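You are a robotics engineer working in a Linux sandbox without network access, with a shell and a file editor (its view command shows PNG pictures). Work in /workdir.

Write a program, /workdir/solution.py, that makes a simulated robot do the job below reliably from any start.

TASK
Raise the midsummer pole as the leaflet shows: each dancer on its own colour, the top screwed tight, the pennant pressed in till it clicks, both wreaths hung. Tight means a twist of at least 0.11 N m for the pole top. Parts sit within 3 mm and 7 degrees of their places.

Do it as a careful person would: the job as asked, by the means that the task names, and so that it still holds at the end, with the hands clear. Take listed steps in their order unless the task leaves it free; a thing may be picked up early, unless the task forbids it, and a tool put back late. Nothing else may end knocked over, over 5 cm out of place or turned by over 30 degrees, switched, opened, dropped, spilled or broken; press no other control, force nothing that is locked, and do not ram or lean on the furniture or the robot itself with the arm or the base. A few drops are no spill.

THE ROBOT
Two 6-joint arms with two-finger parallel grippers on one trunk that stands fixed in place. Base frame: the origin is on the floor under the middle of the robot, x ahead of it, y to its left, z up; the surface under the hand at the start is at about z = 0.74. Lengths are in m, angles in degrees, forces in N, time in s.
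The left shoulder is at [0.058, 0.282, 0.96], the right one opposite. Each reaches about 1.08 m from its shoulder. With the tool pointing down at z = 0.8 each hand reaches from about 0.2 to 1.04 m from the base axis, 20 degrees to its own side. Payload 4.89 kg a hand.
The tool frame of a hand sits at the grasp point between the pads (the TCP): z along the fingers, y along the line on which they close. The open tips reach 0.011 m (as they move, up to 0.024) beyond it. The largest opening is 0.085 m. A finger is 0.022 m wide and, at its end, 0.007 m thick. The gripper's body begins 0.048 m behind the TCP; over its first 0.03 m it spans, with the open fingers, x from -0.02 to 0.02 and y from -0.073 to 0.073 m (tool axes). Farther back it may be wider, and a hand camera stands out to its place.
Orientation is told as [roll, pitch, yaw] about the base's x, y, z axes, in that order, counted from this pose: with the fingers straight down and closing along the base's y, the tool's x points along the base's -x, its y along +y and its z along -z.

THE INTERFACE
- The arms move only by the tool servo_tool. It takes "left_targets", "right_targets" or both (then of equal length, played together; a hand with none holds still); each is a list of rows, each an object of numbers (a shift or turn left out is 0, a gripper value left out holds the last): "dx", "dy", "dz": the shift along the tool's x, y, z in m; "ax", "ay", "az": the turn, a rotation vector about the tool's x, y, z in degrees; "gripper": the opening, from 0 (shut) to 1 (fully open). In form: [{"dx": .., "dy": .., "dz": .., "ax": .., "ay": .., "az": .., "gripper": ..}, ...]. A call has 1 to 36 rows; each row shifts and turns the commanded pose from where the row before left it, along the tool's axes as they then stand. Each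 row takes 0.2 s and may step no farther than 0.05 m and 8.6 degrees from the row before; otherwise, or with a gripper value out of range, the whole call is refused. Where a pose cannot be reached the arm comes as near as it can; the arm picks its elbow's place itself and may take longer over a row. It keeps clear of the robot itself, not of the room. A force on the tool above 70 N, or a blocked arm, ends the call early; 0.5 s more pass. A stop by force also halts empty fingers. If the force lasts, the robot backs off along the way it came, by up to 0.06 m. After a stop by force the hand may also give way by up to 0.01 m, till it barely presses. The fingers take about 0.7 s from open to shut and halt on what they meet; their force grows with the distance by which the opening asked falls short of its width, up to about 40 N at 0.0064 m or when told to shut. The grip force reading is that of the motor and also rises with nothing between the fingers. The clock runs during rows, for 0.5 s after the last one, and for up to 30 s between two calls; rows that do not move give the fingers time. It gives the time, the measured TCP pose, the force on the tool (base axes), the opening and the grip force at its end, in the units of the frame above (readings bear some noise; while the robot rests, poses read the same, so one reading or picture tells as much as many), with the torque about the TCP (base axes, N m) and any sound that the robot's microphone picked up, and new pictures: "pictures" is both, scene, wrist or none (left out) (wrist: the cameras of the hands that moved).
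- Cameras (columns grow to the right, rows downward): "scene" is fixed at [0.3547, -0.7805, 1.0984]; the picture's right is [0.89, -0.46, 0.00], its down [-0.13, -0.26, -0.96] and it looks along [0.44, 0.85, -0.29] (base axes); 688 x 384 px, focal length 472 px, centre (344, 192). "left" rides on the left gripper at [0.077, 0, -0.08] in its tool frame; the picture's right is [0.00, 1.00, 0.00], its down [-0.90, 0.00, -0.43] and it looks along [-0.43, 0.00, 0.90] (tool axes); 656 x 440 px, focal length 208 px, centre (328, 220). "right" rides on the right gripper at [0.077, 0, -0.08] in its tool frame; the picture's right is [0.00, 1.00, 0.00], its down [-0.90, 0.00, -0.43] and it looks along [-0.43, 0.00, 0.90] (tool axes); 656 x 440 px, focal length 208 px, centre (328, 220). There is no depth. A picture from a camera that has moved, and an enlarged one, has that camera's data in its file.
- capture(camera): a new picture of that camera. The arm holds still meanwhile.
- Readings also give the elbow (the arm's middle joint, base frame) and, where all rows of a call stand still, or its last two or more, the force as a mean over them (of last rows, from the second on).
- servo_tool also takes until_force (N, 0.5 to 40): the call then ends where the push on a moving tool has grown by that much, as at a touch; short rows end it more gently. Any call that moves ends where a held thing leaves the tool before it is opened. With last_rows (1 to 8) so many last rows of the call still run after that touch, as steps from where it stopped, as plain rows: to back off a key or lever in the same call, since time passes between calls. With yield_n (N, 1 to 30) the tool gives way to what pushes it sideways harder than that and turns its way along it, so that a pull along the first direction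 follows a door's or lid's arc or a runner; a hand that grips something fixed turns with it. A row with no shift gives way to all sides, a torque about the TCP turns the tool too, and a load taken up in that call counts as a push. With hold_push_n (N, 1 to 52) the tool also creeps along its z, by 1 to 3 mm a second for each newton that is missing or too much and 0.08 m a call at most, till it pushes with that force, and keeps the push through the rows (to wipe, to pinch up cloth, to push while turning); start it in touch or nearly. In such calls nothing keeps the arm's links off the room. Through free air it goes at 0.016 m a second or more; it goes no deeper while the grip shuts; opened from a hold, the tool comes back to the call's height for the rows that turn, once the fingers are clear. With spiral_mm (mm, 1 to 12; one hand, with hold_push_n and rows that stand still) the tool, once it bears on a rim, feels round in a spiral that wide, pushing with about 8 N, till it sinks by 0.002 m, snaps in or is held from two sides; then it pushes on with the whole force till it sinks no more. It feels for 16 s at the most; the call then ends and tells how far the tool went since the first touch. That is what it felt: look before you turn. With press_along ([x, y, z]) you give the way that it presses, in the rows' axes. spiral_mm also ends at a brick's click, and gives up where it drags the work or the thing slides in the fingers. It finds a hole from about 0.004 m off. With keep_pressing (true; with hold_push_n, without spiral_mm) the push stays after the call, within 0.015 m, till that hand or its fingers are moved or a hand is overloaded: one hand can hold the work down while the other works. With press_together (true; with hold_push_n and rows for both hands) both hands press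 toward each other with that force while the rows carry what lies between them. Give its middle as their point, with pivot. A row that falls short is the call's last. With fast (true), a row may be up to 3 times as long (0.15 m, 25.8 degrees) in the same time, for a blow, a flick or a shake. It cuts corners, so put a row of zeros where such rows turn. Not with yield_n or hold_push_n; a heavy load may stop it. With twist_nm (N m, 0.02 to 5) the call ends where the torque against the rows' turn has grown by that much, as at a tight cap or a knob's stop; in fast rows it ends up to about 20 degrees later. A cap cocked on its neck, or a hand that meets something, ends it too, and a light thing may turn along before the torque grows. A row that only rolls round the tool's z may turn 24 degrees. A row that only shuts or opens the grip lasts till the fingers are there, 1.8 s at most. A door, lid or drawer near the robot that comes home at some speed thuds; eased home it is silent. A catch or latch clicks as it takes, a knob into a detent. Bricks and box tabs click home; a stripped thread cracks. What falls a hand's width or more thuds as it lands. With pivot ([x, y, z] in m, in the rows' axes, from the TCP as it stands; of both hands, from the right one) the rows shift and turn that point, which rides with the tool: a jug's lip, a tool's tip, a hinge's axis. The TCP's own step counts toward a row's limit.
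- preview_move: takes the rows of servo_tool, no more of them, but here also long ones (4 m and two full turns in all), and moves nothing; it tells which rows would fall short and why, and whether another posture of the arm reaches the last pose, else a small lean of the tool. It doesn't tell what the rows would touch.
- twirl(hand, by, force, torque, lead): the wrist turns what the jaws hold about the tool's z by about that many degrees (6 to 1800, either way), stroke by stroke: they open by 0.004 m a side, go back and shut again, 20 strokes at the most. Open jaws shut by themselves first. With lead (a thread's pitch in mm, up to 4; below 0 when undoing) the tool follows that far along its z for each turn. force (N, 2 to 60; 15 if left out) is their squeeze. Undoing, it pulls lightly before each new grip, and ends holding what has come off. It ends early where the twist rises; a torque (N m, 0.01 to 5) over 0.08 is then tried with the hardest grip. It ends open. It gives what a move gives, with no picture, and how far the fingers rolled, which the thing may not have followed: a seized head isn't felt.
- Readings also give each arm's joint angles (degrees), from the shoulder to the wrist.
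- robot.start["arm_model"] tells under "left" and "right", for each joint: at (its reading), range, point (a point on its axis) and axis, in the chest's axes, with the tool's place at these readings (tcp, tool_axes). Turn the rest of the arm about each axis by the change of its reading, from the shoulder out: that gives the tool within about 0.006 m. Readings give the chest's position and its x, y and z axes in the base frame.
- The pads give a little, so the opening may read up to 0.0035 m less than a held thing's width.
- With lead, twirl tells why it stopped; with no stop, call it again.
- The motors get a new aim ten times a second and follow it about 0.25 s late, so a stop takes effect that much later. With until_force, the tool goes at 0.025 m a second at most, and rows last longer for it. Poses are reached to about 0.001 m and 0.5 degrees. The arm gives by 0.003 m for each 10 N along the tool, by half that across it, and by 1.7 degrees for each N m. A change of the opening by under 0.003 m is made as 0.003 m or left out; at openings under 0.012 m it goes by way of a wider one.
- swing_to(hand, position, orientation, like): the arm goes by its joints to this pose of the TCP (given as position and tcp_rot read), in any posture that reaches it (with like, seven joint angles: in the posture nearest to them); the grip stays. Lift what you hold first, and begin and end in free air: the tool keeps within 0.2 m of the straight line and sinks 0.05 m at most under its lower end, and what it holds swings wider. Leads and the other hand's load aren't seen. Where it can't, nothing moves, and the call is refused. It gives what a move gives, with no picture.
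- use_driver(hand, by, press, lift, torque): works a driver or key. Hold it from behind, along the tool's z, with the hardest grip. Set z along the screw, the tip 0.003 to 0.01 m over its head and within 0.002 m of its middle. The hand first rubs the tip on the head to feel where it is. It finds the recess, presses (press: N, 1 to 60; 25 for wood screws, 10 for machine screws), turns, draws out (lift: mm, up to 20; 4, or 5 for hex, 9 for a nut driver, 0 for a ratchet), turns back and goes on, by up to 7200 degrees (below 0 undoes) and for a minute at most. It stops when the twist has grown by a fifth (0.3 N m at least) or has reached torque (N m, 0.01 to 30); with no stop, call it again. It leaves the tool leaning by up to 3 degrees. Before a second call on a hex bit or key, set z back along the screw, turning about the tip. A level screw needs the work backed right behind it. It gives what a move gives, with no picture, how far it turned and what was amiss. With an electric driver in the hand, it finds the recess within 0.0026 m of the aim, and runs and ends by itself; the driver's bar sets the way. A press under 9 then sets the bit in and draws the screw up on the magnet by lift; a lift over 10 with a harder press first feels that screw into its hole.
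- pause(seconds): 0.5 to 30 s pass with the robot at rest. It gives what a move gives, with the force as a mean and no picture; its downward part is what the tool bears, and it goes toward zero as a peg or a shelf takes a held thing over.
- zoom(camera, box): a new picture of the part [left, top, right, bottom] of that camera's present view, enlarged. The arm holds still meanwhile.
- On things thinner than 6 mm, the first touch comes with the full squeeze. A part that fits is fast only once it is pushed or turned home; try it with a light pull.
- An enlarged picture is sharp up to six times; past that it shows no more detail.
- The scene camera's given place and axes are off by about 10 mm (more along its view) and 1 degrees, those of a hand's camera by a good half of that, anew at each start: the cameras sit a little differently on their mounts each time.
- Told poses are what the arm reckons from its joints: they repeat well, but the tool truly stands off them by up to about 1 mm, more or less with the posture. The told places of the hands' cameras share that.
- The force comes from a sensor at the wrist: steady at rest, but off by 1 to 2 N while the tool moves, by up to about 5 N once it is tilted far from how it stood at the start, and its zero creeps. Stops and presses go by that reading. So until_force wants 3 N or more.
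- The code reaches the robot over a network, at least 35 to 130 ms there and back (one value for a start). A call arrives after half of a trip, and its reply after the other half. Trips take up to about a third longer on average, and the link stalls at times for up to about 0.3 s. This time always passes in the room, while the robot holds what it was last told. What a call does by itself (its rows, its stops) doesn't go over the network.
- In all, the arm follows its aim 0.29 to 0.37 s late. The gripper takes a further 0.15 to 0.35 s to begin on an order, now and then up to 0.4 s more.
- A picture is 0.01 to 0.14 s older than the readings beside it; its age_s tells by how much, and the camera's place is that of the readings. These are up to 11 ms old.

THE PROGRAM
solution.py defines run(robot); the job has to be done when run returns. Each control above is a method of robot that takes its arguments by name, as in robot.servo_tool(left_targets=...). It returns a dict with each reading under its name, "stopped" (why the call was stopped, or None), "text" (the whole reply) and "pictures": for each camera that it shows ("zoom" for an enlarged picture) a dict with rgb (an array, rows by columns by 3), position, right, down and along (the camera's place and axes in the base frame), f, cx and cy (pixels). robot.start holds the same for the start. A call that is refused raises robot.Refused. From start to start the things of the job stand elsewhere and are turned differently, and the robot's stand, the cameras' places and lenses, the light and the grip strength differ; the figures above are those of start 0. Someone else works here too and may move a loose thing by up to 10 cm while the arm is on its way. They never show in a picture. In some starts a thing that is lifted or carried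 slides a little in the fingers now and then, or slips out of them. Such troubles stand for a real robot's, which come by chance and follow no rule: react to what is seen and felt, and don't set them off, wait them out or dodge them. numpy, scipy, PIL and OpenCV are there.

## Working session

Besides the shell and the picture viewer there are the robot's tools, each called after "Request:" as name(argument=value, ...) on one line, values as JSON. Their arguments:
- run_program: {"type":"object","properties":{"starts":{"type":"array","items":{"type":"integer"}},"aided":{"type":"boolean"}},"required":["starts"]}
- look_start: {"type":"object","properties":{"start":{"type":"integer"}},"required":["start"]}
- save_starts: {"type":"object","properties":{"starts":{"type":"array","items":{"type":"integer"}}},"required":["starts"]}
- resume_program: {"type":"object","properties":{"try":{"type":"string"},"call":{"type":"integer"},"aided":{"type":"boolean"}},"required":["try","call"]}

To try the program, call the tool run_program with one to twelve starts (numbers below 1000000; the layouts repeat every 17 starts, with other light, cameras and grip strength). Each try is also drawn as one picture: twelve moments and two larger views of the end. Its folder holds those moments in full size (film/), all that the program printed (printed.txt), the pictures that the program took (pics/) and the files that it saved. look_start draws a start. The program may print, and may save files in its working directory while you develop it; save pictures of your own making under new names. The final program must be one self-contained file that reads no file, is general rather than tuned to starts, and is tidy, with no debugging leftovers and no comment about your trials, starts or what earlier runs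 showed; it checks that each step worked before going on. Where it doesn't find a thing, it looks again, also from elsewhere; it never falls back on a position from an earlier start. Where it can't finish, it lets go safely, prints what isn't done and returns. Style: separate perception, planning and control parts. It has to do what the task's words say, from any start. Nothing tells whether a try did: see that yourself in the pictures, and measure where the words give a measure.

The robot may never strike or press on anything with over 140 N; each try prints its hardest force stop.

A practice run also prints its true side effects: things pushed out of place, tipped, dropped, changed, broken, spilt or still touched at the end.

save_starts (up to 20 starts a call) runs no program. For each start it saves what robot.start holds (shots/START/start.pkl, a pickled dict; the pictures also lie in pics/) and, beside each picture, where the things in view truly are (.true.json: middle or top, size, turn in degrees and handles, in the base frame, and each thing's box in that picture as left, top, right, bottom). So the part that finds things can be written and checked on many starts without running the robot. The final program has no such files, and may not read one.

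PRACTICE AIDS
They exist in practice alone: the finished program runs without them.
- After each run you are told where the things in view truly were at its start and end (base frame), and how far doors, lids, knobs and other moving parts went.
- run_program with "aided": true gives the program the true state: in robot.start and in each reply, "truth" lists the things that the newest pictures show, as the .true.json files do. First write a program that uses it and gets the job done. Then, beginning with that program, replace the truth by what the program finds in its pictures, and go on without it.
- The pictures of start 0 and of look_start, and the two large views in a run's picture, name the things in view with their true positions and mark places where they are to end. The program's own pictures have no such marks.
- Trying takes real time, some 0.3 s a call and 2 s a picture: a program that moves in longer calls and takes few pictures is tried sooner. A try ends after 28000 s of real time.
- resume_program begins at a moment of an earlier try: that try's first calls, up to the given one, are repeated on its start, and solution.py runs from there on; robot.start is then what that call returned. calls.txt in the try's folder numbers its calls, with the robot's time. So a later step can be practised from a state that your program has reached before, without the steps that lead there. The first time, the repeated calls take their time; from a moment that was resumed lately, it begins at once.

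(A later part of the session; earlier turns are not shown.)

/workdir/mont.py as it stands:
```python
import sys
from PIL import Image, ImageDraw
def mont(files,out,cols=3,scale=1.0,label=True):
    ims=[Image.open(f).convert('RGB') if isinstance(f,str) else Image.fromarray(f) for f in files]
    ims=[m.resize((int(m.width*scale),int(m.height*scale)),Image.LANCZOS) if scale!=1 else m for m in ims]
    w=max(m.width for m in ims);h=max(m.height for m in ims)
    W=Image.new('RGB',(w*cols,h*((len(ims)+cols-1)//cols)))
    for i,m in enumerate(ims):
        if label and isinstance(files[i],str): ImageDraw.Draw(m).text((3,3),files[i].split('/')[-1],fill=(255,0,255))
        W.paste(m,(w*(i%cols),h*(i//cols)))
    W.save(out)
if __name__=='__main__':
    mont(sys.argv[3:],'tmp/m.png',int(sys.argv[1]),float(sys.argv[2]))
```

Request:
run_program(starts=[102,120,138,156,174,192,210,228,246,264,282,300], aided=false)

```text
start 102: the program ran to its end; ended at 1347 s after 640 calls; force stops 0; side effects: none; picture: runs/026_start102/film.png
truly, at the start (base frame, m): maypole foot middle [0.788, 0.043, 0.756], turned 178.0 degrees; peg dancer middle [0.921, 0.183, 0.766], turned -146.0 degrees; peg dancer middle [0.676, -0.112, 0.766], turned -149.0 degrees; peg dancer middle [0.662, -0.025, 0.766], turned -141.0 degrees; peg dancer middle [0.651, 0.175, 0.766], turned -129.0 degrees; peg dancer middle [0.813, 0.467, 0.766], turned 96.0 degrees; garlanded pole middle [0.81, -0.29, 0.842], turned -90.0 degrees; crossbar middle [0.714, -0.315, 0.746], turned 142.0 degrees; flower wreath middle [0.731, 0.396, 0.747], turned 165.0 degrees; flower wreath middle [0.826, 0.226, 0.747], turned 134.0 degrees; pole top middle [0.804, -0.08, 0.752], turned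 -138.0 degrees; pennant middle [0.835, -0.206, 0.777], turned 10.0 degrees; address label middle [0.785, 0.62, 0.815], turned -90.0 degrees; label feeder middle [0.811, 0.62, 0.777], turned -90.0 degrees; leaflet middle [1.02, -0.125, 0.873], turned -82.0 degrees
truly, at the end (base frame, m): maypole foot middle [0.709, 0.068, 0.756], turned 91.0 degrees; peg dancer middle [0.657, 0.067, 0.788], turned -88.0 degrees; peg dancer middle [0.694, 0.017, 0.788], turned -18.0 degrees; peg dancer middle [0.752, 0.037, 0.788], turned 55.0 degrees; peg dancer middle [0.751, 0.1, 0.788], turned 127.0 degrees; peg dancer middle [0.693, 0.118, 0.788], turned -160.0 degrees; garlanded pole middle [0.709, 0.068, 0.84], turned -92.0 degrees; crossbar middle [0.71, 0.068, 0.918], turned 88.0 degrees; flower wreath middle [0.711, 0.14, 0.886], turned 88.0 degrees; flower wreath middle [0.708, -0.005, 0.886], turned 88.0 degrees; pole top middle [0.709, 0.068, 0.951], turned 161.0 degrees; pennant middle [0.709, 0.093, 1.0], turned 91.0 degrees; address label middle [0.785, 0.62, 0.815], turned -90.0 degrees
truly, parts that move: green mailer right inner wall turns from 90 (shut) to 0 (open) degrees: 0 at the start, 0 to 0 on the way, 0 at the end; green mailer right wall top turns from 90 (shut) to 0 (open) degrees: 0 at the start, 0 to 0 on the way, 0 at the end
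Mishap: the purple dancer slipped out of the fingers
Mishap: the purple dancer slipped out of the fingers
Mishap: the left arm was held up
The pole stands.

start 120: the program ran to its end; ended at 1400 s after 710 calls; force stops 0; side effects: none; picture: runs/026_start120/film.png
truly, at the start (base frame, m): maypole foot middle [0.885, 0.141, 0.756], turned -146.0 degrees; peg dancer middle [0.714, 0.183, 0.766], turned 116.0 degrees; peg dancer middle [0.714, 0.329, 0.766], turned 60.0 degrees; peg dancer middle [0.888, 0.303, 0.766], turned -59.0 degrees; peg dancer middle [0.655, 0.361, 0.766], turned 90.0 degrees; peg dancer middle [0.787, 0.396, 0.766], turned -56.0 degrees; garlanded pole middle [0.81, -0.19, 0.842], turned -90.0 degrees; crossbar middle [0.715, 0.009, 0.746], turned -119.0 degrees; flower wreath middle [0.678, 0.613, 0.747], turned -170.0 degrees; flower wreath middle [0.862, 0.589, 0.747], turned -54.0 degrees; pole top middle [0.912, -0.022, 0.752], turned 149.0 degrees; pennant middle [0.835, -0.106, 0.777], turned 10.0 degrees
truly, at the end (base frame, m): maypole foot middle [0.712, 0.069, 0.756], turned -92.0 degrees; peg dancer middle [0.765, 0.067, 0.788], turned 86.0 degrees; peg dancer middle [0.731, 0.119, 0.788], turned 159.0 degrees; peg dancer middle [0.671, 0.102, 0.788], turned -131.0 degrees; peg dancer middle [0.669, 0.04, 0.788], turned -56.0 degrees; peg dancer middle [0.726, 0.018, 0.788], turned 16.0 degrees; garlanded pole middle [0.712, 0.069, 0.84], turned -95.0 degrees; crossbar middle [0.713, 0.069, 0.918], turned -95.0 degrees; flower wreath middle [0.718, 0.141, 0.886], turned 85.0 degrees; flower wreath middle [0.707, -0.004, 0.886], turned 85.0 degrees; pole top middle [0.712, 0.069, 0.951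], turned 178.0 degrees; pennant middle [0.712, 0.045, 1.0], turned -90.0 degrees
truly, parts that move: green mailer right inner wall turns from 90 (shut) to 0 (open) degrees: 0 at the start, 0 to 0 on the way, 0 at the end; green mailer right wall top turns from 90 (shut) to 0 (open) degrees: 0 at the start, 0 to 0 on the way, 0 at the end
Mishap: the foot is not where it was
The pole stands.

start 138: the program ran to its end; ended at 1541 s after 753 calls; force stops 0; side effects: none; picture: runs/026_start138/film.png
truly, at the start (base frame, m): maypole foot middle [0.881, 0.104, 0.756], turned 149.0 degrees; peg dancer middle [0.917, 0.302, 0.766], turned 43.0 degrees; peg dancer middle [0.665, 0.475, 0.766], turned -153.0 degrees; peg dancer middle [0.764, 0.244, 0.766], turned 74.0 degrees; peg dancer middle [0.877, 0.38, 0.766], turned -81.0 degrees; peg dancer middle [0.714, 0.253, 0.766], turned -20.0 degrees; garlanded pole middle [0.81, -0.24, 0.842], turned -90.0 degrees; crossbar middle [0.708, -0.186, 0.746], turned -53.0 degrees; flower wreath middle [0.668, 0.392, 0.747], turned 33.0 degrees; flower wreath middle [0.793, 0.337, 0.747], turned -115.0 degrees; pole top middle [0.669, 0.065, 0.752], turned 2.0 degrees; pennant middle [0.835, -0.156, 0.777], turned 10.0 degrees; address label middle [0.785, 0.67, 0.815], turned -90.0 degrees; label feeder middle [0.811, 0.67, 0.777], turned -90.0 degrees
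truly, at the end (base frame, m): maypole foot middle [0.74, -0.031, 0.756], turned 90.0 degrees; peg dancer middle [0.687, -0.031, 0.788], turned -91.0 degrees; peg dancer middle [0.724, -0.081, 0.788], turned -18.0 degrees; peg dancer middle [0.783, -0.061, 0.788], turned 52.0 degrees; peg dancer middle [0.783, 0.0, 0.788], turned 124.0 degrees; peg dancer middle [0.724, 0.02, 0.788], turned -163.0 degrees; garlanded pole middle [0.74, -0.031, 0.84], turned -90.0 degrees; crossbar middle [0.741, -0.031, 0.918], turned -90.0 degrees; flower wreath middle [0.741, 0.041, 0.886], turned 90.0 degrees; flower wreath middle [0.74, -0.104, 0.887], turned 90.0 degrees; pole top middle [0.74, -0.031, 0.951], turned -177.0 degrees; pennant middle [0.74, -0.006, 1.0], turned 90.0 degrees
truly, parts that move: green mailer right inner wall turns from 90 (shut) to 0 (open) degrees: 0 at the start, 0 to 0 on the way, 0 at the end; green mailer right wall top turns from 90 (shut) to 0 (open) degrees: 0 at the start, 0 to 0 on the way, 0 at the end
Mishap: the crossbar slipped out of the fingers
Mishap: the crossbar is not where it was
Mishap: the pennant is not in its place
The pole stands.

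start 156: the program ran to its end; ended at 1138 s after 560 calls; force stops 0; side effects: none; picture: runs/026_start156/film.png
truly, at the start (base frame, m): maypole foot middle [0.869, -0.044, 0.756], turned 123.0 degrees; peg dancer middle [0.984, 0.206, 0.766], turned 156.0 degrees; peg dancer middle [0.663, -0.055, 0.766], turned -124.0 degrees; peg dancer middle [0.898, 0.237, 0.766], turned 164.0 degrees; peg dancer middle [0.873, 0.106, 0.766], turned -130.0 degrees; peg dancer middle [0.986, 0.143, 0.766], turned 175.0 degrees; garlanded pole middle [0.81, -0.29, 0.842], turned -90.0 degrees; crossbar middle [0.732, -0.065, 0.746], turned 96.0 degrees; flower wreath middle [0.81, 0.203, 0.747], turned 4.0 degrees; flower wreath middle [0.665, 0.23, 0.747], turned -101.0 degrees; pole top middle [0.923, -0.278, 0.752], turned -20.0 degrees; pennant middle [0.835, -0.206, 0.777], turned 10.0 degrees; address label middle [0.785, 0.62, 0.815], turned -90.0 degrees
truly, at the end (base frame, m): maypole foot middle [0.767, -0.05, 0.756], turned 89.0 degrees; peg dancer middle [0.714, -0.049, 0.788], turned -92.0 degrees; peg dancer middle [0.749, -0.1, 0.788], turned -21.0 degrees; peg dancer middle [0.808, -0.082, 0.788], turned 52.0 degrees; peg dancer middle [0.81, -0.02, 0.788], turned 125.0 degrees; peg dancer middle [0.752, 0.001, 0.788], turned -163.0 degrees; garlanded pole middle [0.767, -0.05, 0.84], turned -94.0 degrees; crossbar middle [0.767, -0.05, 0.918], turned 89.0 degrees; flower wreath middle [0.765, -0.122, 0.886], turned 90.0 degrees; flower wreath middle [0.768, 0.021, 0.886], turned 89.0 degrees; pole top middle [0.767, -0.05, 0.951], turned 174.0 degrees; pennant middle [0.767, -0.025, 1.0], turned 90.0 degrees; address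 label middle [0.785, 0.62, 0.815], turned -90.0 degrees
truly, parts that move: green mailer right inner wall turns from 90 (shut) to 0 (open) degrees: 0 at the start, 0 to 0 on the way, 0 at the end
Mishap: the foot is not where it was
The pole stands.

start 174: the program ran to its end; ended at 1956 s after 852 calls; force stops 0; side effects: none; picture: runs/026_start174/film.png
truly, at the start (base frame, m): maypole foot middle [0.9, -0.036, 0.756], turned 128.0 degrees; peg dancer middle [0.792, -0.198, 0.766], turned 117.0 degrees; peg dancer middle [0.813, 0.112, 0.766], turned -83.0 degrees; peg dancer middle [0.75, 0.003, 0.766], turned 134.0 degrees; peg dancer middle [0.726, -0.13, 0.766], turned 4.0 degrees; peg dancer middle [0.791, 0.213, 0.766], turned -37.0 degrees; garlanded pole middle [0.81, -0.34, 0.842], turned -90.0 degrees; crossbar middle [0.697, -0.255, 0.746], turned -97.0 degrees; flower wreath middle [0.965, 0.239, 0.747], turned -94.0 degrees; flower wreath middle [0.67, 0.008, 0.747], turned -94.0 degrees; pole top middle [0.877, -0.377, 0.752], turned 46.0 degrees; pennant middle [0.835, -0.256, 0.777], turned 10.0 degrees
truly, at the end (base frame, m): maypole foot middle [0.78, -0.041, 0.756], turned 90.0 degrees; peg dancer middle [0.728, -0.041, 0.788], turned -89.0 degrees; peg dancer middle [0.764, -0.092, 0.788], turned -20.0 degrees; peg dancer middle [0.823, -0.073, 0.788], turned 53.0 degrees; peg dancer middle [0.823, -0.011, 0.788], turned 124.0 degrees; peg dancer middle [0.764, 0.009, 0.788], turned -163.0 degrees; garlanded pole middle [0.78, -0.041, 0.84], turned -90.0 degrees; crossbar middle [0.78, -0.041, 0.918], turned -90.0 degrees; flower wreath middle [0.829, 0.15, 0.747], turned -94.0 degrees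; flower wreath middle [0.67, 0.008, 0.747], turned -94.0 degrees; pole top middle [0.78, -0.041, 0.951], turned 163.0 degrees; pennant middle [0.821, 0.057, 0.742], turned -166.0 degrees; address label middle [0.785, 0.57, 0.815], turned -90.0 degrees
truly, parts that move: green mailer right inner wall turns from 90 (shut) to 0 (open) degrees: 0 at the start, 0 to 0 on the way, 0 at the end
Mishap: the pennant slipped out of the fingers
Mishap: the pennant is not in its place
Mishap: no hand can bring the pennant to its place
Mishap: no hand can bring the pennant to its place
Mishap: no hand can bring the pennant to its place
Mishap: no hand can bring the pennant to its place
Mishap: no hand can bring the pennant to its place
Mishap: no hand can bring the pennant to its place
Mishap: no hand can bring the pennant to its place
Mishap: no hand can bring the pennant to its place
Mishap: no hand can bring the pennant to its place
Mishap: no hand can bring the pennant to its place
Mishap: no hand can bring the pennant to its place
Mishap: no hand can bring the pennant to its place
Mishap: no hand can bring the pennant to its place
Not done: fitting the pennant, fitting the left wreath, fitting the right wreath, pressing the pennant home

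start 192: the program ran to its end; ended at 1118 s after 550 calls; force stops 0; side effects: none; picture: runs/026_start192/film.png
truly, at the start (base frame, m): maypole foot middle [0.721, 0.093, 0.756], turned -88.0 degrees; peg dancer middle [0.945, 0.422, 0.766], turned -80.0 degrees; peg dancer middle [0.939, 0.34, 0.766], turned -169.0 degrees; peg dancer middle [1.009, 0.253, 0.766], turned 142.0 degrees; peg dancer middle [0.927, 0.235, 0.766], turned -64.0 degrees; peg dancer middle [0.874, 0.174, 0.766], turned 24.0 degrees; garlanded pole middle [0.81, -0.29, 0.842], turned -90.0 degrees; crossbar middle [0.81, -0.389, 0.746], turned -14.0 degrees; flower wreath middle [0.762, 0.502, 0.747], turned -100.0 degrees; flower wreath middle [0.832, -0.036, 0.747], turned 178.0 degrees; pole top middle [0.688, -0.201, 0.752], turned 10.0 degrees; pennant middle [0.835, -0.206, 0.777], turned 10.0 degrees
truly, at the end (base frame, m): maypole foot middle [0.72, 0.01, 0.756], turned -89.0 degrees; peg dancer middle [0.772, 0.01, 0.788], turned 91.0 degrees; peg dancer middle [0.735, 0.06, 0.788], turned 162.0 degrees; peg dancer middle [0.677, 0.04, 0.788], turned -125.0 degrees; peg dancer middle [0.677, -0.022, 0.788], turned -56.0 degrees; peg dancer middle [0.737, -0.04, 0.788], turned 18.0 degrees; garlanded pole middle [0.72, 0.01, 0.84], turned -92.0 degrees; crossbar middle [0.72, 0.01, 0.918], turned 88.0 degrees; flower wreath middle [0.721, 0.081, 0.886], turned 88.0 degrees; flower wreath middle [0.719, -0.062, 0.887], turned 89.0 degrees; pole top middle [0.72, 0.01, 0.951], turned 160.0 degrees; pennant middle [0.72, -0.015, 1.0], turned -89.0 degrees; address label middle [0.785, 0.62, 0.815], turned -90.0 degrees
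truly, parts that move: green mailer right inner wall turns from 90 (shut) to 0 (open) degrees: 0 at the start, 0 to 0 on the way, 0 at the end; green mailer right wall top turns from 90 (shut) to 0 (open) degrees: 0 at the start, 0 to 0 on the way, 0 at the end
The pole stands.

start 210: the program ran to its end; ended at 1111 s after 553 calls; force stops 0; side effects: none; picture: runs/026_start210/film.png
truly, at the start (base frame, m): maypole foot middle [0.903, 0.016, 0.756], turned 21.0 degrees; peg dancer middle [0.666, -0.028, 0.766], turned -61.0 degrees; peg dancer middle [0.654, 0.19, 0.766], turned -23.0 degrees; peg dancer middle [0.872, 0.461, 0.766], turned -155.0 degrees; peg dancer middle [0.766, 0.269, 0.766], turned 174.0 degrees; peg dancer middle [0.678, 0.363, 0.766], turned -86.0 degrees; garlanded pole middle [0.81, -0.19, 0.842], turned -90.0 degrees; crossbar middle [0.776, 0.167, 0.746], turned 162.0 degrees; flower wreath middle [0.66, 0.271, 0.747], turned 122.0 degrees; flower wreath middle [0.957, 0.262, 0.747], turned 169.0 degrees; pole top middle [0.882, -0.222, 0.752], turned 56.0 degrees; pennant middle [0.835, -0.106, 0.777], turned 10.0 degrees
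truly, at the end (base frame, m): maypole foot middle [0.711, 0.07, 0.756], turned 91.0 degrees; peg dancer middle [0.658, 0.07, 0.788], turned -90.0 degrees; peg dancer middle [0.696, 0.02, 0.788], turned -16.0 degrees; peg dancer middle [0.754, 0.04, 0.788], turned 55.0 degrees; peg dancer middle [0.754, 0.102, 0.788], turned 125.0 degrees; peg dancer middle [0.694, 0.121, 0.788], turned -161.0 degrees; garlanded pole middle [0.711, 0.07, 0.84], turned -92.0 degrees; crossbar middle [0.711, 0.07, 0.918], turned 86.0 degrees; flower wreath middle [0.717, 0.141, 0.886], turned 82.0 degrees; flower wreath middle [0.707, -0.002, 0.886], turned 86.0 degrees; pole top middle [0.711, 0.07, 0.951], turned 162.0 degrees; pennant middle [0.711, 0.095, 1.0], turned 91.0 degrees
truly, parts that move: green mailer right inner wall turns from 90 (shut) to 0 (open) degrees: 0 at the start, 0 to 0 on the way, 0 at the end
Mishap: the crossbar slipped out of the fingers
The pole stands.

start 228: the program ran to its end; ended at 1697 s after 832 calls; force stops 0; side effects: none; picture: runs/026_start228/film.png
truly, at the start (base frame, m): maypole foot middle [0.882, 0.055, 0.756], turned -38.0 degrees; peg dancer middle [0.949, 0.22, 0.766], turned 19.0 degrees; peg dancer middle [0.679, 0.259, 0.766], turned -8.0 degrees; peg dancer middle [0.675, 0.073, 0.766], turned -92.0 degrees; peg dancer middle [0.799, 0.288, 0.766], turned -21.0 degrees; peg dancer middle [0.835, -0.102, 0.766], turned 5.0 degrees; garlanded pole middle [0.81, -0.29, 0.842], turned -90.0 degrees; crossbar middle [0.684, -0.186, 0.746], turned -46.0 degrees; flower wreath middle [0.938, 0.375, 0.747], turned 25.0 degrees; flower wreath middle [0.878, 0.213, 0.747], turned 96.0 degrees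; pole top middle [0.968, -0.262, 0.752], turned 88.0 degrees; pennant middle [0.835, -0.206, 0.777], turned 10.0 degrees
truly, at the end (base frame, m): maypole foot middle [0.739, -0.029, 0.756], turned -90.0 degrees; peg dancer middle [0.792, -0.029, 0.788], turned 91.0 degrees; peg dancer middle [0.755, 0.022, 0.788], turned 162.0 degrees; peg dancer middle [0.696, 0.003, 0.788], turned -128.0 degrees; peg dancer middle [0.696, -0.06, 0.788], turned -55.0 degrees; peg dancer middle [0.755, -0.079, 0.788], turned 18.0 degrees; garlanded pole middle [0.739, -0.029, 0.84], turned -92.0 degrees; crossbar middle [0.739, -0.029, 0.918], turned -92.0 degrees; flower wreath middle [0.938, 0.375, 0.747], turned 25.0 degrees; flower wreath middle [0.878, 0.213, 0.747], turned 96.0 degrees; pole top middle [0.739, -0.029, 0.951], turned 136.0 degrees; pennant middle [0.709, -0.137, 0.742], turned 72.0 degrees; address label middle [0.785, 0.62, 0.815], turned -90.0 degrees
Mishap: the crossbar slipped out of the fingers
Mishap: the pennant slipped out of the fingers
Mishap: no hand can bring the pennant to its place
Mishap: no hand can bring the pennant to its place
Mishap: no hand can bring the pennant to its place
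Mishap: no hand can bring the pennant to its place
Mishap: no hand can bring the pennant to its place
Mishap: no hand can bring the pennant to its place
Mishap: no hand can bring the pennant to its place
Mishap: no hand can bring the pennant to its place
Mishap: no hand can bring the pennant to its place
Mishap: no hand can bring the pennant to its place
Mishap: no hand can bring the pennant to its place
Mishap: no hand can bring the pennant to its place
Mishap: no hand can bring the pennant to its place
Not done: fitting the pennant, fitting the left wreath, fitting the right wreath, pressing the pennant home

start 246: the program ran to its end; ended at 974 s after 318 calls; force stops 0; side effects: maypole white on the floor; picture: runs/026_start246/film.png
truly, at the start (base frame, m): maypole foot middle [0.733, -0.007, 0.756], turned -19.0 degrees; peg dancer middle [0.71, 0.157, 0.766], turned 6.0 degrees; peg dancer middle [0.979, -0.025, 0.766], turned -51.0 degrees; peg dancer middle [0.868, 0.315, 0.766], turned 160.0 degrees; peg dancer middle [0.88, 0.116, 0.766], turned -111.0 degrees; peg dancer middle [1.019, 0.322, 0.766], turned -10.0 degrees; garlanded pole middle [0.81, -0.29, 0.842], turned -90.0 degrees; crossbar middle [0.72, -0.255, 0.746], turned 97.0 degrees; flower wreath middle [0.852, 0.408, 0.751], turned 152.0 degrees; flower wreath middle [0.734, 0.351, 0.747], turned 116.0 degrees; pole top middle [0.914, -0.075, 0.752], turned 19.0 degrees; pennant middle [0.835, -0.206, 0.777], turned 10.0 degrees; address label middle [0.785, 0.62, 0.815], turned -90.0 degrees; label feeder middle [0.811, 0.62, 0.777], turned -90.0 degrees
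truly, at the end (base frame, m): maypole foot middle [0.729, -0.011, 0.756], turned -90.0 degrees; peg dancer middle [0.71, 0.157, 0.766], turned 6.0 degrees; peg dancer middle [0.979, -0.025, 0.766], turned -51.0 degrees; peg dancer middle [0.868, 0.315, 0.766], turned 160.0 degrees; peg dancer middle [0.62, -0.043, 0.011], turned 1.0 degrees; peg dancer middle [1.019, 0.322, 0.766], turned -10.0 degrees; garlanded pole middle [0.81, -0.29, 0.842], turned -90.0 degrees; crossbar middle [0.72, -0.255, 0.746], turned 97.0 degrees; flower wreath middle [0.852, 0.408, 0.751], turned 152.0 degrees; flower wreath middle [0.734, 0.351, 0.747], turned 116.0 degrees; pole top middle [0.914, -0.075, 0.752], turned 19.0 degrees; pennant middle [0.835, -0.206, 0.777], turned 10.0 degrees; address label middle [0.785, 0.62, 0.815], turned -90.0 degrees
truly, parts that move: green mailer right inner wall turns from 90 (shut) to 0 (open) degrees: 0 at the start, 0 to 0 on the way, 0 at the end; green mailer right wall top turns from 90 (shut) to 0 (open) degrees: 0 at the start, 0 to 0 on the way, 0 at the end; green mailer right back ear turns from 90 (shut) to 0 (open) degrees: 0 at the start, 0 to 0 on the way, 0 at the end
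Mishap: the white dancer slipped out of the fingers
Mishap: the white dancer is not where it seemed to be
Mishap: the white dancer is nowhere to be seen
Mishap: the white dancer is nowhere to be seen
Mishap: the white dancer is nowhere to be seen
Mishap: the white dancer is nowhere to be seen
Mishap: the white dancer is nowhere to be seen
Not done: fitting the purple dancer, fitting the red dancer, fitting the blue dancer, fitting the yellow dancer, fitting the white dancer, fitting the pole, fitting the crossbar, fitting the top, fitting the pennant, fitting the left wreath, fitting the right wreath, turning the purple dancer outward, turning the red dancer outward, turning the blue dancer outward, turning the yellow dancer outward, turning the white dancer outward, tightening the top, pressing the pennant home

start 264: the program ran to its end; ended at 2250 s after 1107 calls; force stops 0; side effects: none; picture: runs/026_start264/film.png
truly, at the start (base frame, m): maypole foot middle [0.816, 0.025, 0.756], turned 135.0 degrees; peg dancer middle [0.897, 0.46, 0.766], turned -116.0 degrees; peg dancer middle [0.739, 0.422, 0.766], turned 165.0 degrees; peg dancer middle [0.887, 0.182, 0.766], turned 112.0 degrees; peg dancer middle [0.682, 0.381, 0.766], turned -38.0 degrees; peg dancer middle [0.665, 0.19, 0.766], turned 69.0 degrees; garlanded pole middle [0.81, -0.19, 0.842], turned -90.0 degrees; crossbar middle [0.655, 0.015, 0.746], turned -100.0 degrees; flower wreath middle [0.927, 0.293, 0.747], turned 178.0 degrees; flower wreath middle [0.751, 0.276, 0.747], turned -25.0 degrees; pole top middle [0.719, -0.147, 0.752], turned 168.0 degrees; pennant middle [0.835, -0.106, 0.777], turned 10.0 degrees
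truly, at the end (base frame, m): maypole foot middle [0.75, 0.013, 0.756], turned 90.0 degrees; peg dancer middle [0.697, 0.013, 0.788], turned -91.0 degrees; peg dancer middle [0.734, -0.037, 0.788], turned -24.0 degrees; peg dancer middle [0.793, -0.018, 0.788], turned 53.0 degrees; peg dancer middle [0.793, 0.043, 0.788], turned 126.0 degrees; peg dancer middle [0.734, 0.063, 0.788], turned -161.0 degrees; garlanded pole middle [0.751, 0.018, 0.841], turned -90.0 degrees; crossbar middle [0.753, 0.022, 0.918], turned -90.0 degrees; flower wreath middle [0.752, 0.094, 0.883], turned 81.0 degrees; flower wreath middle [0.959, -0.019, 0.747], turned 25.0 degrees; pole top middle [0.753, 0.024, 0.952], turned -73.0 degrees; pennant middle [0.753, 0.051, 0.999], turned 91.0 degrees
truly, parts that move: green mailer right inner wall turns from 90 (shut) to 0 (open) degrees: 0 at the start, 0 to 0 on the way, 0 at the end
Mishap: the red dancer slipped out of the fingers
Mishap: the red dancer slipped out of the fingers
Mishap: the right wreath is not in its place
Mishap: the right wreath is not in its place
Mishap: the right wreath slipped out of the fingers
Mishap: no hand can bring the right wreath to its place
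Mishap: no hand can bring the right wreath to its place
Mishap: no hand can bring the right wreath to its place
Mishap: no hand can bring the right wreath to its place
Mishap: no hand can bring the right wreath to its place
Mishap: no hand can bring the right wreath to its place
Mishap: no hand can bring the right wreath to its place
Mishap: no hand can bring the right wreath to its place
Mishap: no hand can bring the right wreath to its place
Mishap: no hand can bring the right wreath to its place
Not done: fitting the right wreath

start 282: the program ran to its end; ended at 1082 s after 531 calls; force stops 0; side effects: none; picture: runs/026_start282/film.png
truly, at the start (base frame, m): maypole foot middle [0.86, 0.005, 0.756], turned 18.0 degrees; peg dancer middle [0.863, 0.159, 0.766], turned 71.0 degrees; peg dancer middle [0.834, 0.273, 0.766], turned -114.0 degrees; peg dancer middle [0.784, 0.129, 0.766], turned 82.0 degrees; peg dancer middle [0.686, 0.309, 0.766], turned -30.0 degrees; peg dancer middle [0.756, 0.308, 0.766], turned -36.0 degrees; garlanded pole middle [0.81, -0.29, 0.842], turned -90.0 degrees; crossbar middle [0.808, -0.126, 0.746], turned 173.0 degrees; flower wreath middle [0.897, 0.325, 0.747], turned -2.0 degrees; flower wreath middle [0.693, 0.12, 0.747], turned 122.0 degrees; pole top middle [0.669, -0.08, 0.752], turned -171.0 degrees; pennant middle [0.835, -0.206, 0.777], turned 10.0 degrees
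truly, at the end (base frame, m): maypole foot middle [0.751, 0.0, 0.756], turned 91.0 degrees; peg dancer middle [0.698, -0.002, 0.788], turned -91.0 degrees; peg dancer middle [0.735, -0.051, 0.788], turned -17.0 degrees; peg dancer middle [0.794, -0.031, 0.788], turned 53.0 degrees; peg dancer middle [0.794, 0.032, 0.788], turned 128.0 degrees; peg dancer middle [0.734, 0.05, 0.788], turned -163.0 degrees; garlanded pole middle [0.751, 0.0, 0.84], turned -92.0 degrees; crossbar middle [0.751, 0.0, 0.918], turned -89.0 degrees; flower wreath middle [0.749, 0.072, 0.886], turned 90.0 degrees; flower wreath middle [0.752, -0.072, 0.886], turned 91.0 degrees; pole top middle [0.751, 0.0, 0.951], turned 73.0 degrees; pennant middle [0.75, 0.024, 1.0], turned 91.0 degrees; address label middle [0.785, 0.62, 0.815], turned -90.0 degrees
The pole stands.

start 300: the program ran to its end; ended at 1016 s after 535 calls; force stops 0; side effects: none; picture: runs/026_start300/film.png
truly, at the start (base frame, m): maypole foot middle [0.79, 0.082, 0.756], turned 175.0 degrees; peg dancer middle [0.724, 0.302, 0.766], turned -61.0 degrees; peg dancer middle [0.661, 0.183, 0.766], turned 164.0 degrees; peg dancer middle [0.72, 0.209, 0.766], turned 77.0 degrees; peg dancer middle [0.654, 0.47, 0.766], turned 130.0 degrees; peg dancer middle [0.753, 0.35, 0.766], turned 146.0 degrees; garlanded pole middle [0.81, -0.24, 0.842], turned -90.0 degrees; crossbar middle [0.888, -0.067, 0.746], turned -10.0 degrees; flower wreath middle [0.986, 0.439, 0.747], turned -58.0 degrees; flower wreath middle [0.829, 0.265, 0.747], turned -103.0 degrees; pole top middle [0.954, -0.164, 0.752], turned 109.0 degrees; pennant middle [0.835, -0.156, 0.777], turned 10.0 degrees
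truly, at the end (base frame, m): maypole foot middle [0.72, 0.011, 0.756], turned 91.0 degrees; peg dancer middle [0.667, 0.01, 0.788], turned -89.0 degrees; peg dancer middle [0.704, -0.039, 0.788], turned -15.0 degrees; peg dancer middle [0.764, -0.019, 0.788], turned 54.0 degrees; peg dancer middle [0.763, 0.043, 0.788], turned 130.0 degrees; peg dancer middle [0.703, 0.061, 0.788], turned -159.0 degrees; garlanded pole middle [0.72, 0.011, 0.84], turned -92.0 degrees; crossbar middle [0.72, 0.011, 0.918], turned 88.0 degrees; flower wreath middle [0.722, 0.083, 0.886], turned 88.0 degrees; flower wreath middle [0.718, -0.06, 0.886], turned 88.0 degrees; pole top middle [0.72, 0.011, 0.951], turned 140.0 degrees; pennant middle [0.72, 0.036, 1.0], turned 91.0 degrees
truly, parts that move: green mailer right inner wall turns from 90 (shut) to 0 (open) degrees: 0 at the start, 0 to 0 on the way, 0 at the end; green mailer right wall top turns from 90 (shut) to 0 (open) degrees: 0 at the start, 0 to 0 on the way, 0 at the end
The pole stands.
```

```bash
cd /workdir; ls runs/026_start174 runs/026_start174/film; ls runs/026_start174/pics | wc -l; head -c 1500 runs/026_start174/calls.txt; cat vf.py
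```

```text
runs/026_start174:
calls.txt
film
film.png
pics
printed.txt
solution.py

runs/026_start174/film:
00_0s.png
01_52s.png
02_115s.png
03_202s.png
04_290s.png
05_447s.png
06_614s.png
07_933s.png
08_1118s.png
09_1330s.png
10_1676s.png
11_1956s.png
566
1 0.1 s capture
2 0.3 s capture
3 4.2 s servo_tool
4 7.2 s servo_tool
5 7.3 s zoom
6 7.5 s capture
7 11.1 s servo_tool
8 11.2 s zoom
9 11.4 s capture
10 15.6 s servo_tool
11 19.3 s servo_tool
12 19.4 s zoom
13 19.6 s capture
14 23.4 s servo_tool
15 23.5 s zoom
16 23.6 s capture
17 38.5 s servo_tool
18 38.6 s zoom
19 45.1 s servo_tool
20 45.2 s zoom
21 52.0 s servo_tool
22 53.1 s servo_tool
23 53.3 s zoom
24 59.5 s servo_tool
25 59.7 s zoom
26 66.6 s servo_tool
27 66.7 s zoom
28 73.8 s servo_tool
29 73.9 s zoom
30 80.5 s servo_tool
31 81.7 s servo_tool
32 81.8 s zoom
33 91.8 s servo_tool
34 92.9 s servo_tool
35 100.1 s servo_tool
36 100.2 s zoom
37 107.0 s servo_tool
38 107.1 s zoom
39 114.7 s servo_tool
40 115.9 s servo_tool
41 116.0 s zoom
42 122.9 s servo_tool
43 123.0 s zoom
44 129.8 s servo_tool
45 129.9 s zoom
46 136.3 s servo_tool
47 136.4 s zoom
48 142.4 s servo_tool
49 142.6 s zoom
50 177.5 s servo_tool
51 182.7 s servo_tool
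52 184.2 s servo_tool
53 184.3 s zoom
54 185.9 s servo_tool
55 189.7 s servo_tool
56 191.2 s servo_tool
57 193.6 s servo_tool
58 198.2 s servo_tool
59 199.4 s servo_tool
60 199.5 s zoom
61 201.6 s servo_tool
62 203.6 s servo_tool
63 205.0 s servo_tool
64 207.7 s servo_tool
65 207.9 s zoom
66 214.2 s servo_tool
67 215.4 s servo_tool
68 220.6 s servo_tool
69 221.8 s servo_tool
70 222.7 s servo_tool
71 222.8 s zoom
72 224.4 s servo_tool
73 227.8 s servo_tool
74 230.0 s servo_tool
75 234.9 s servo_tool
76 236.3 s servo_tool
77 239.0 s servo_tool
78 23# offline access to the fits of a run:  vf.py RUN call[:index] ...
import sys,glob,pickle,numpy as np,cv2
from PIL import Image
from mont import mont
np.set_printoptions(precision=2,suppress=True,linewidth=160)
G=globals()
for _n in 'a_geometry a2_arm b_mesh c_parts c2_table d_vision d2_sight e_plan'.split(): exec(compile(open(f'/workdir/src/{_n}.py').read(),_n,'exec'),G)
from dev import overlay
class Run:
    def __init__(s,name):
        s.dir=glob.glob(f'/workdir/runs/{name}*')[0] if '_' not in name else f'/workdir/runs/{name}'; s.name=name
        vars(s).update(pickle.load(open(s.dir+'/log.pkl','rb'))); s.files={}
        fs=sorted(glob.glob(s.dir+'/pics/*.png'),key=lambda f:int(f.split('/')[-1].split('_')[0])); fs=[f for f in fs if not f.split('/')[-1].startswith('000_')]
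        cs=[i for i,e in enumerate(s.log) if e[0] in('zoom','capture')]; s.files=dict(zip(cs[::-1],fs[::-1]))
    def state(s,call):
        return next(e[2] for e in s.log[call::-1] if 'left_opening' in e[2])
    def view(s,call):
        name,k,out=s.log[call]; side=k['camera']; pic=dict(list(out['pictures'].values())[0]); pic['rgb']=np.array(Image.open(s.files[call]).convert('RGB'))
        st=s.state(call); tool=pose(st[side+'_position'],Rotation.from_euler('xyz',st[side+'_tcp_rot'],degrees=True).as_matrix()@DOWN)
        if hasattr(s,'errors'): tool=corrected(side,tool,s.errors[side])
        v=View(pic,tool@s.mounts[side],s.colours[side]); v.tool=tool; v.side=side; v.in_hand=[(fingers_model(st[side+'_opening']),tool)]; v.screens=v.in_hand; v.raw=pic['rgb']
        return v
    def of(s,f):
        v=s.view(f['call']); v.screens=v.in_hand+[(PARTS[n].model,T) for n,T in f['screens'] if n]; return v
    def at(s,call): return [f for f in s.fits if f['call']==call]
def show(v,name,frame,reach=None,gamma=.6):
    keep=v.rgb; v.rgb=np.clip(keep,0,9)**gamma; v2=v.blurred
    img=overlay(G,v,[(PARTS[name].model,frame)],1,None,None); v.rgb=keep
    if reach:
        _,e,_,me=match(v,PARTS[name].model,frame,reach)
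        for u in e[me>0]: cv2.circle(img,(int(u[0]),int(u[1])),1,(0,255,255),-1)
    return img
if __name__=='__main__':
    ims=[]
    for a in sys.argv[1:]:
        if 'start' in a: R=Run(a); continue
        c,_,i=a.partition(':'); fs=R.at(int(c)-1)      # numbers as in trace.txt
        if not fs: ims.append(R.view(int(c)-1).raw); continue
        f=fs[int(i or 0)]; ims.append(show(R.of(f),f['name'],f['out'],.001))
    mont(ims,'/workdir/tmp/m.png',2 if len(ims)<5 else 3,1 if len(ims)<5 else .75)
```

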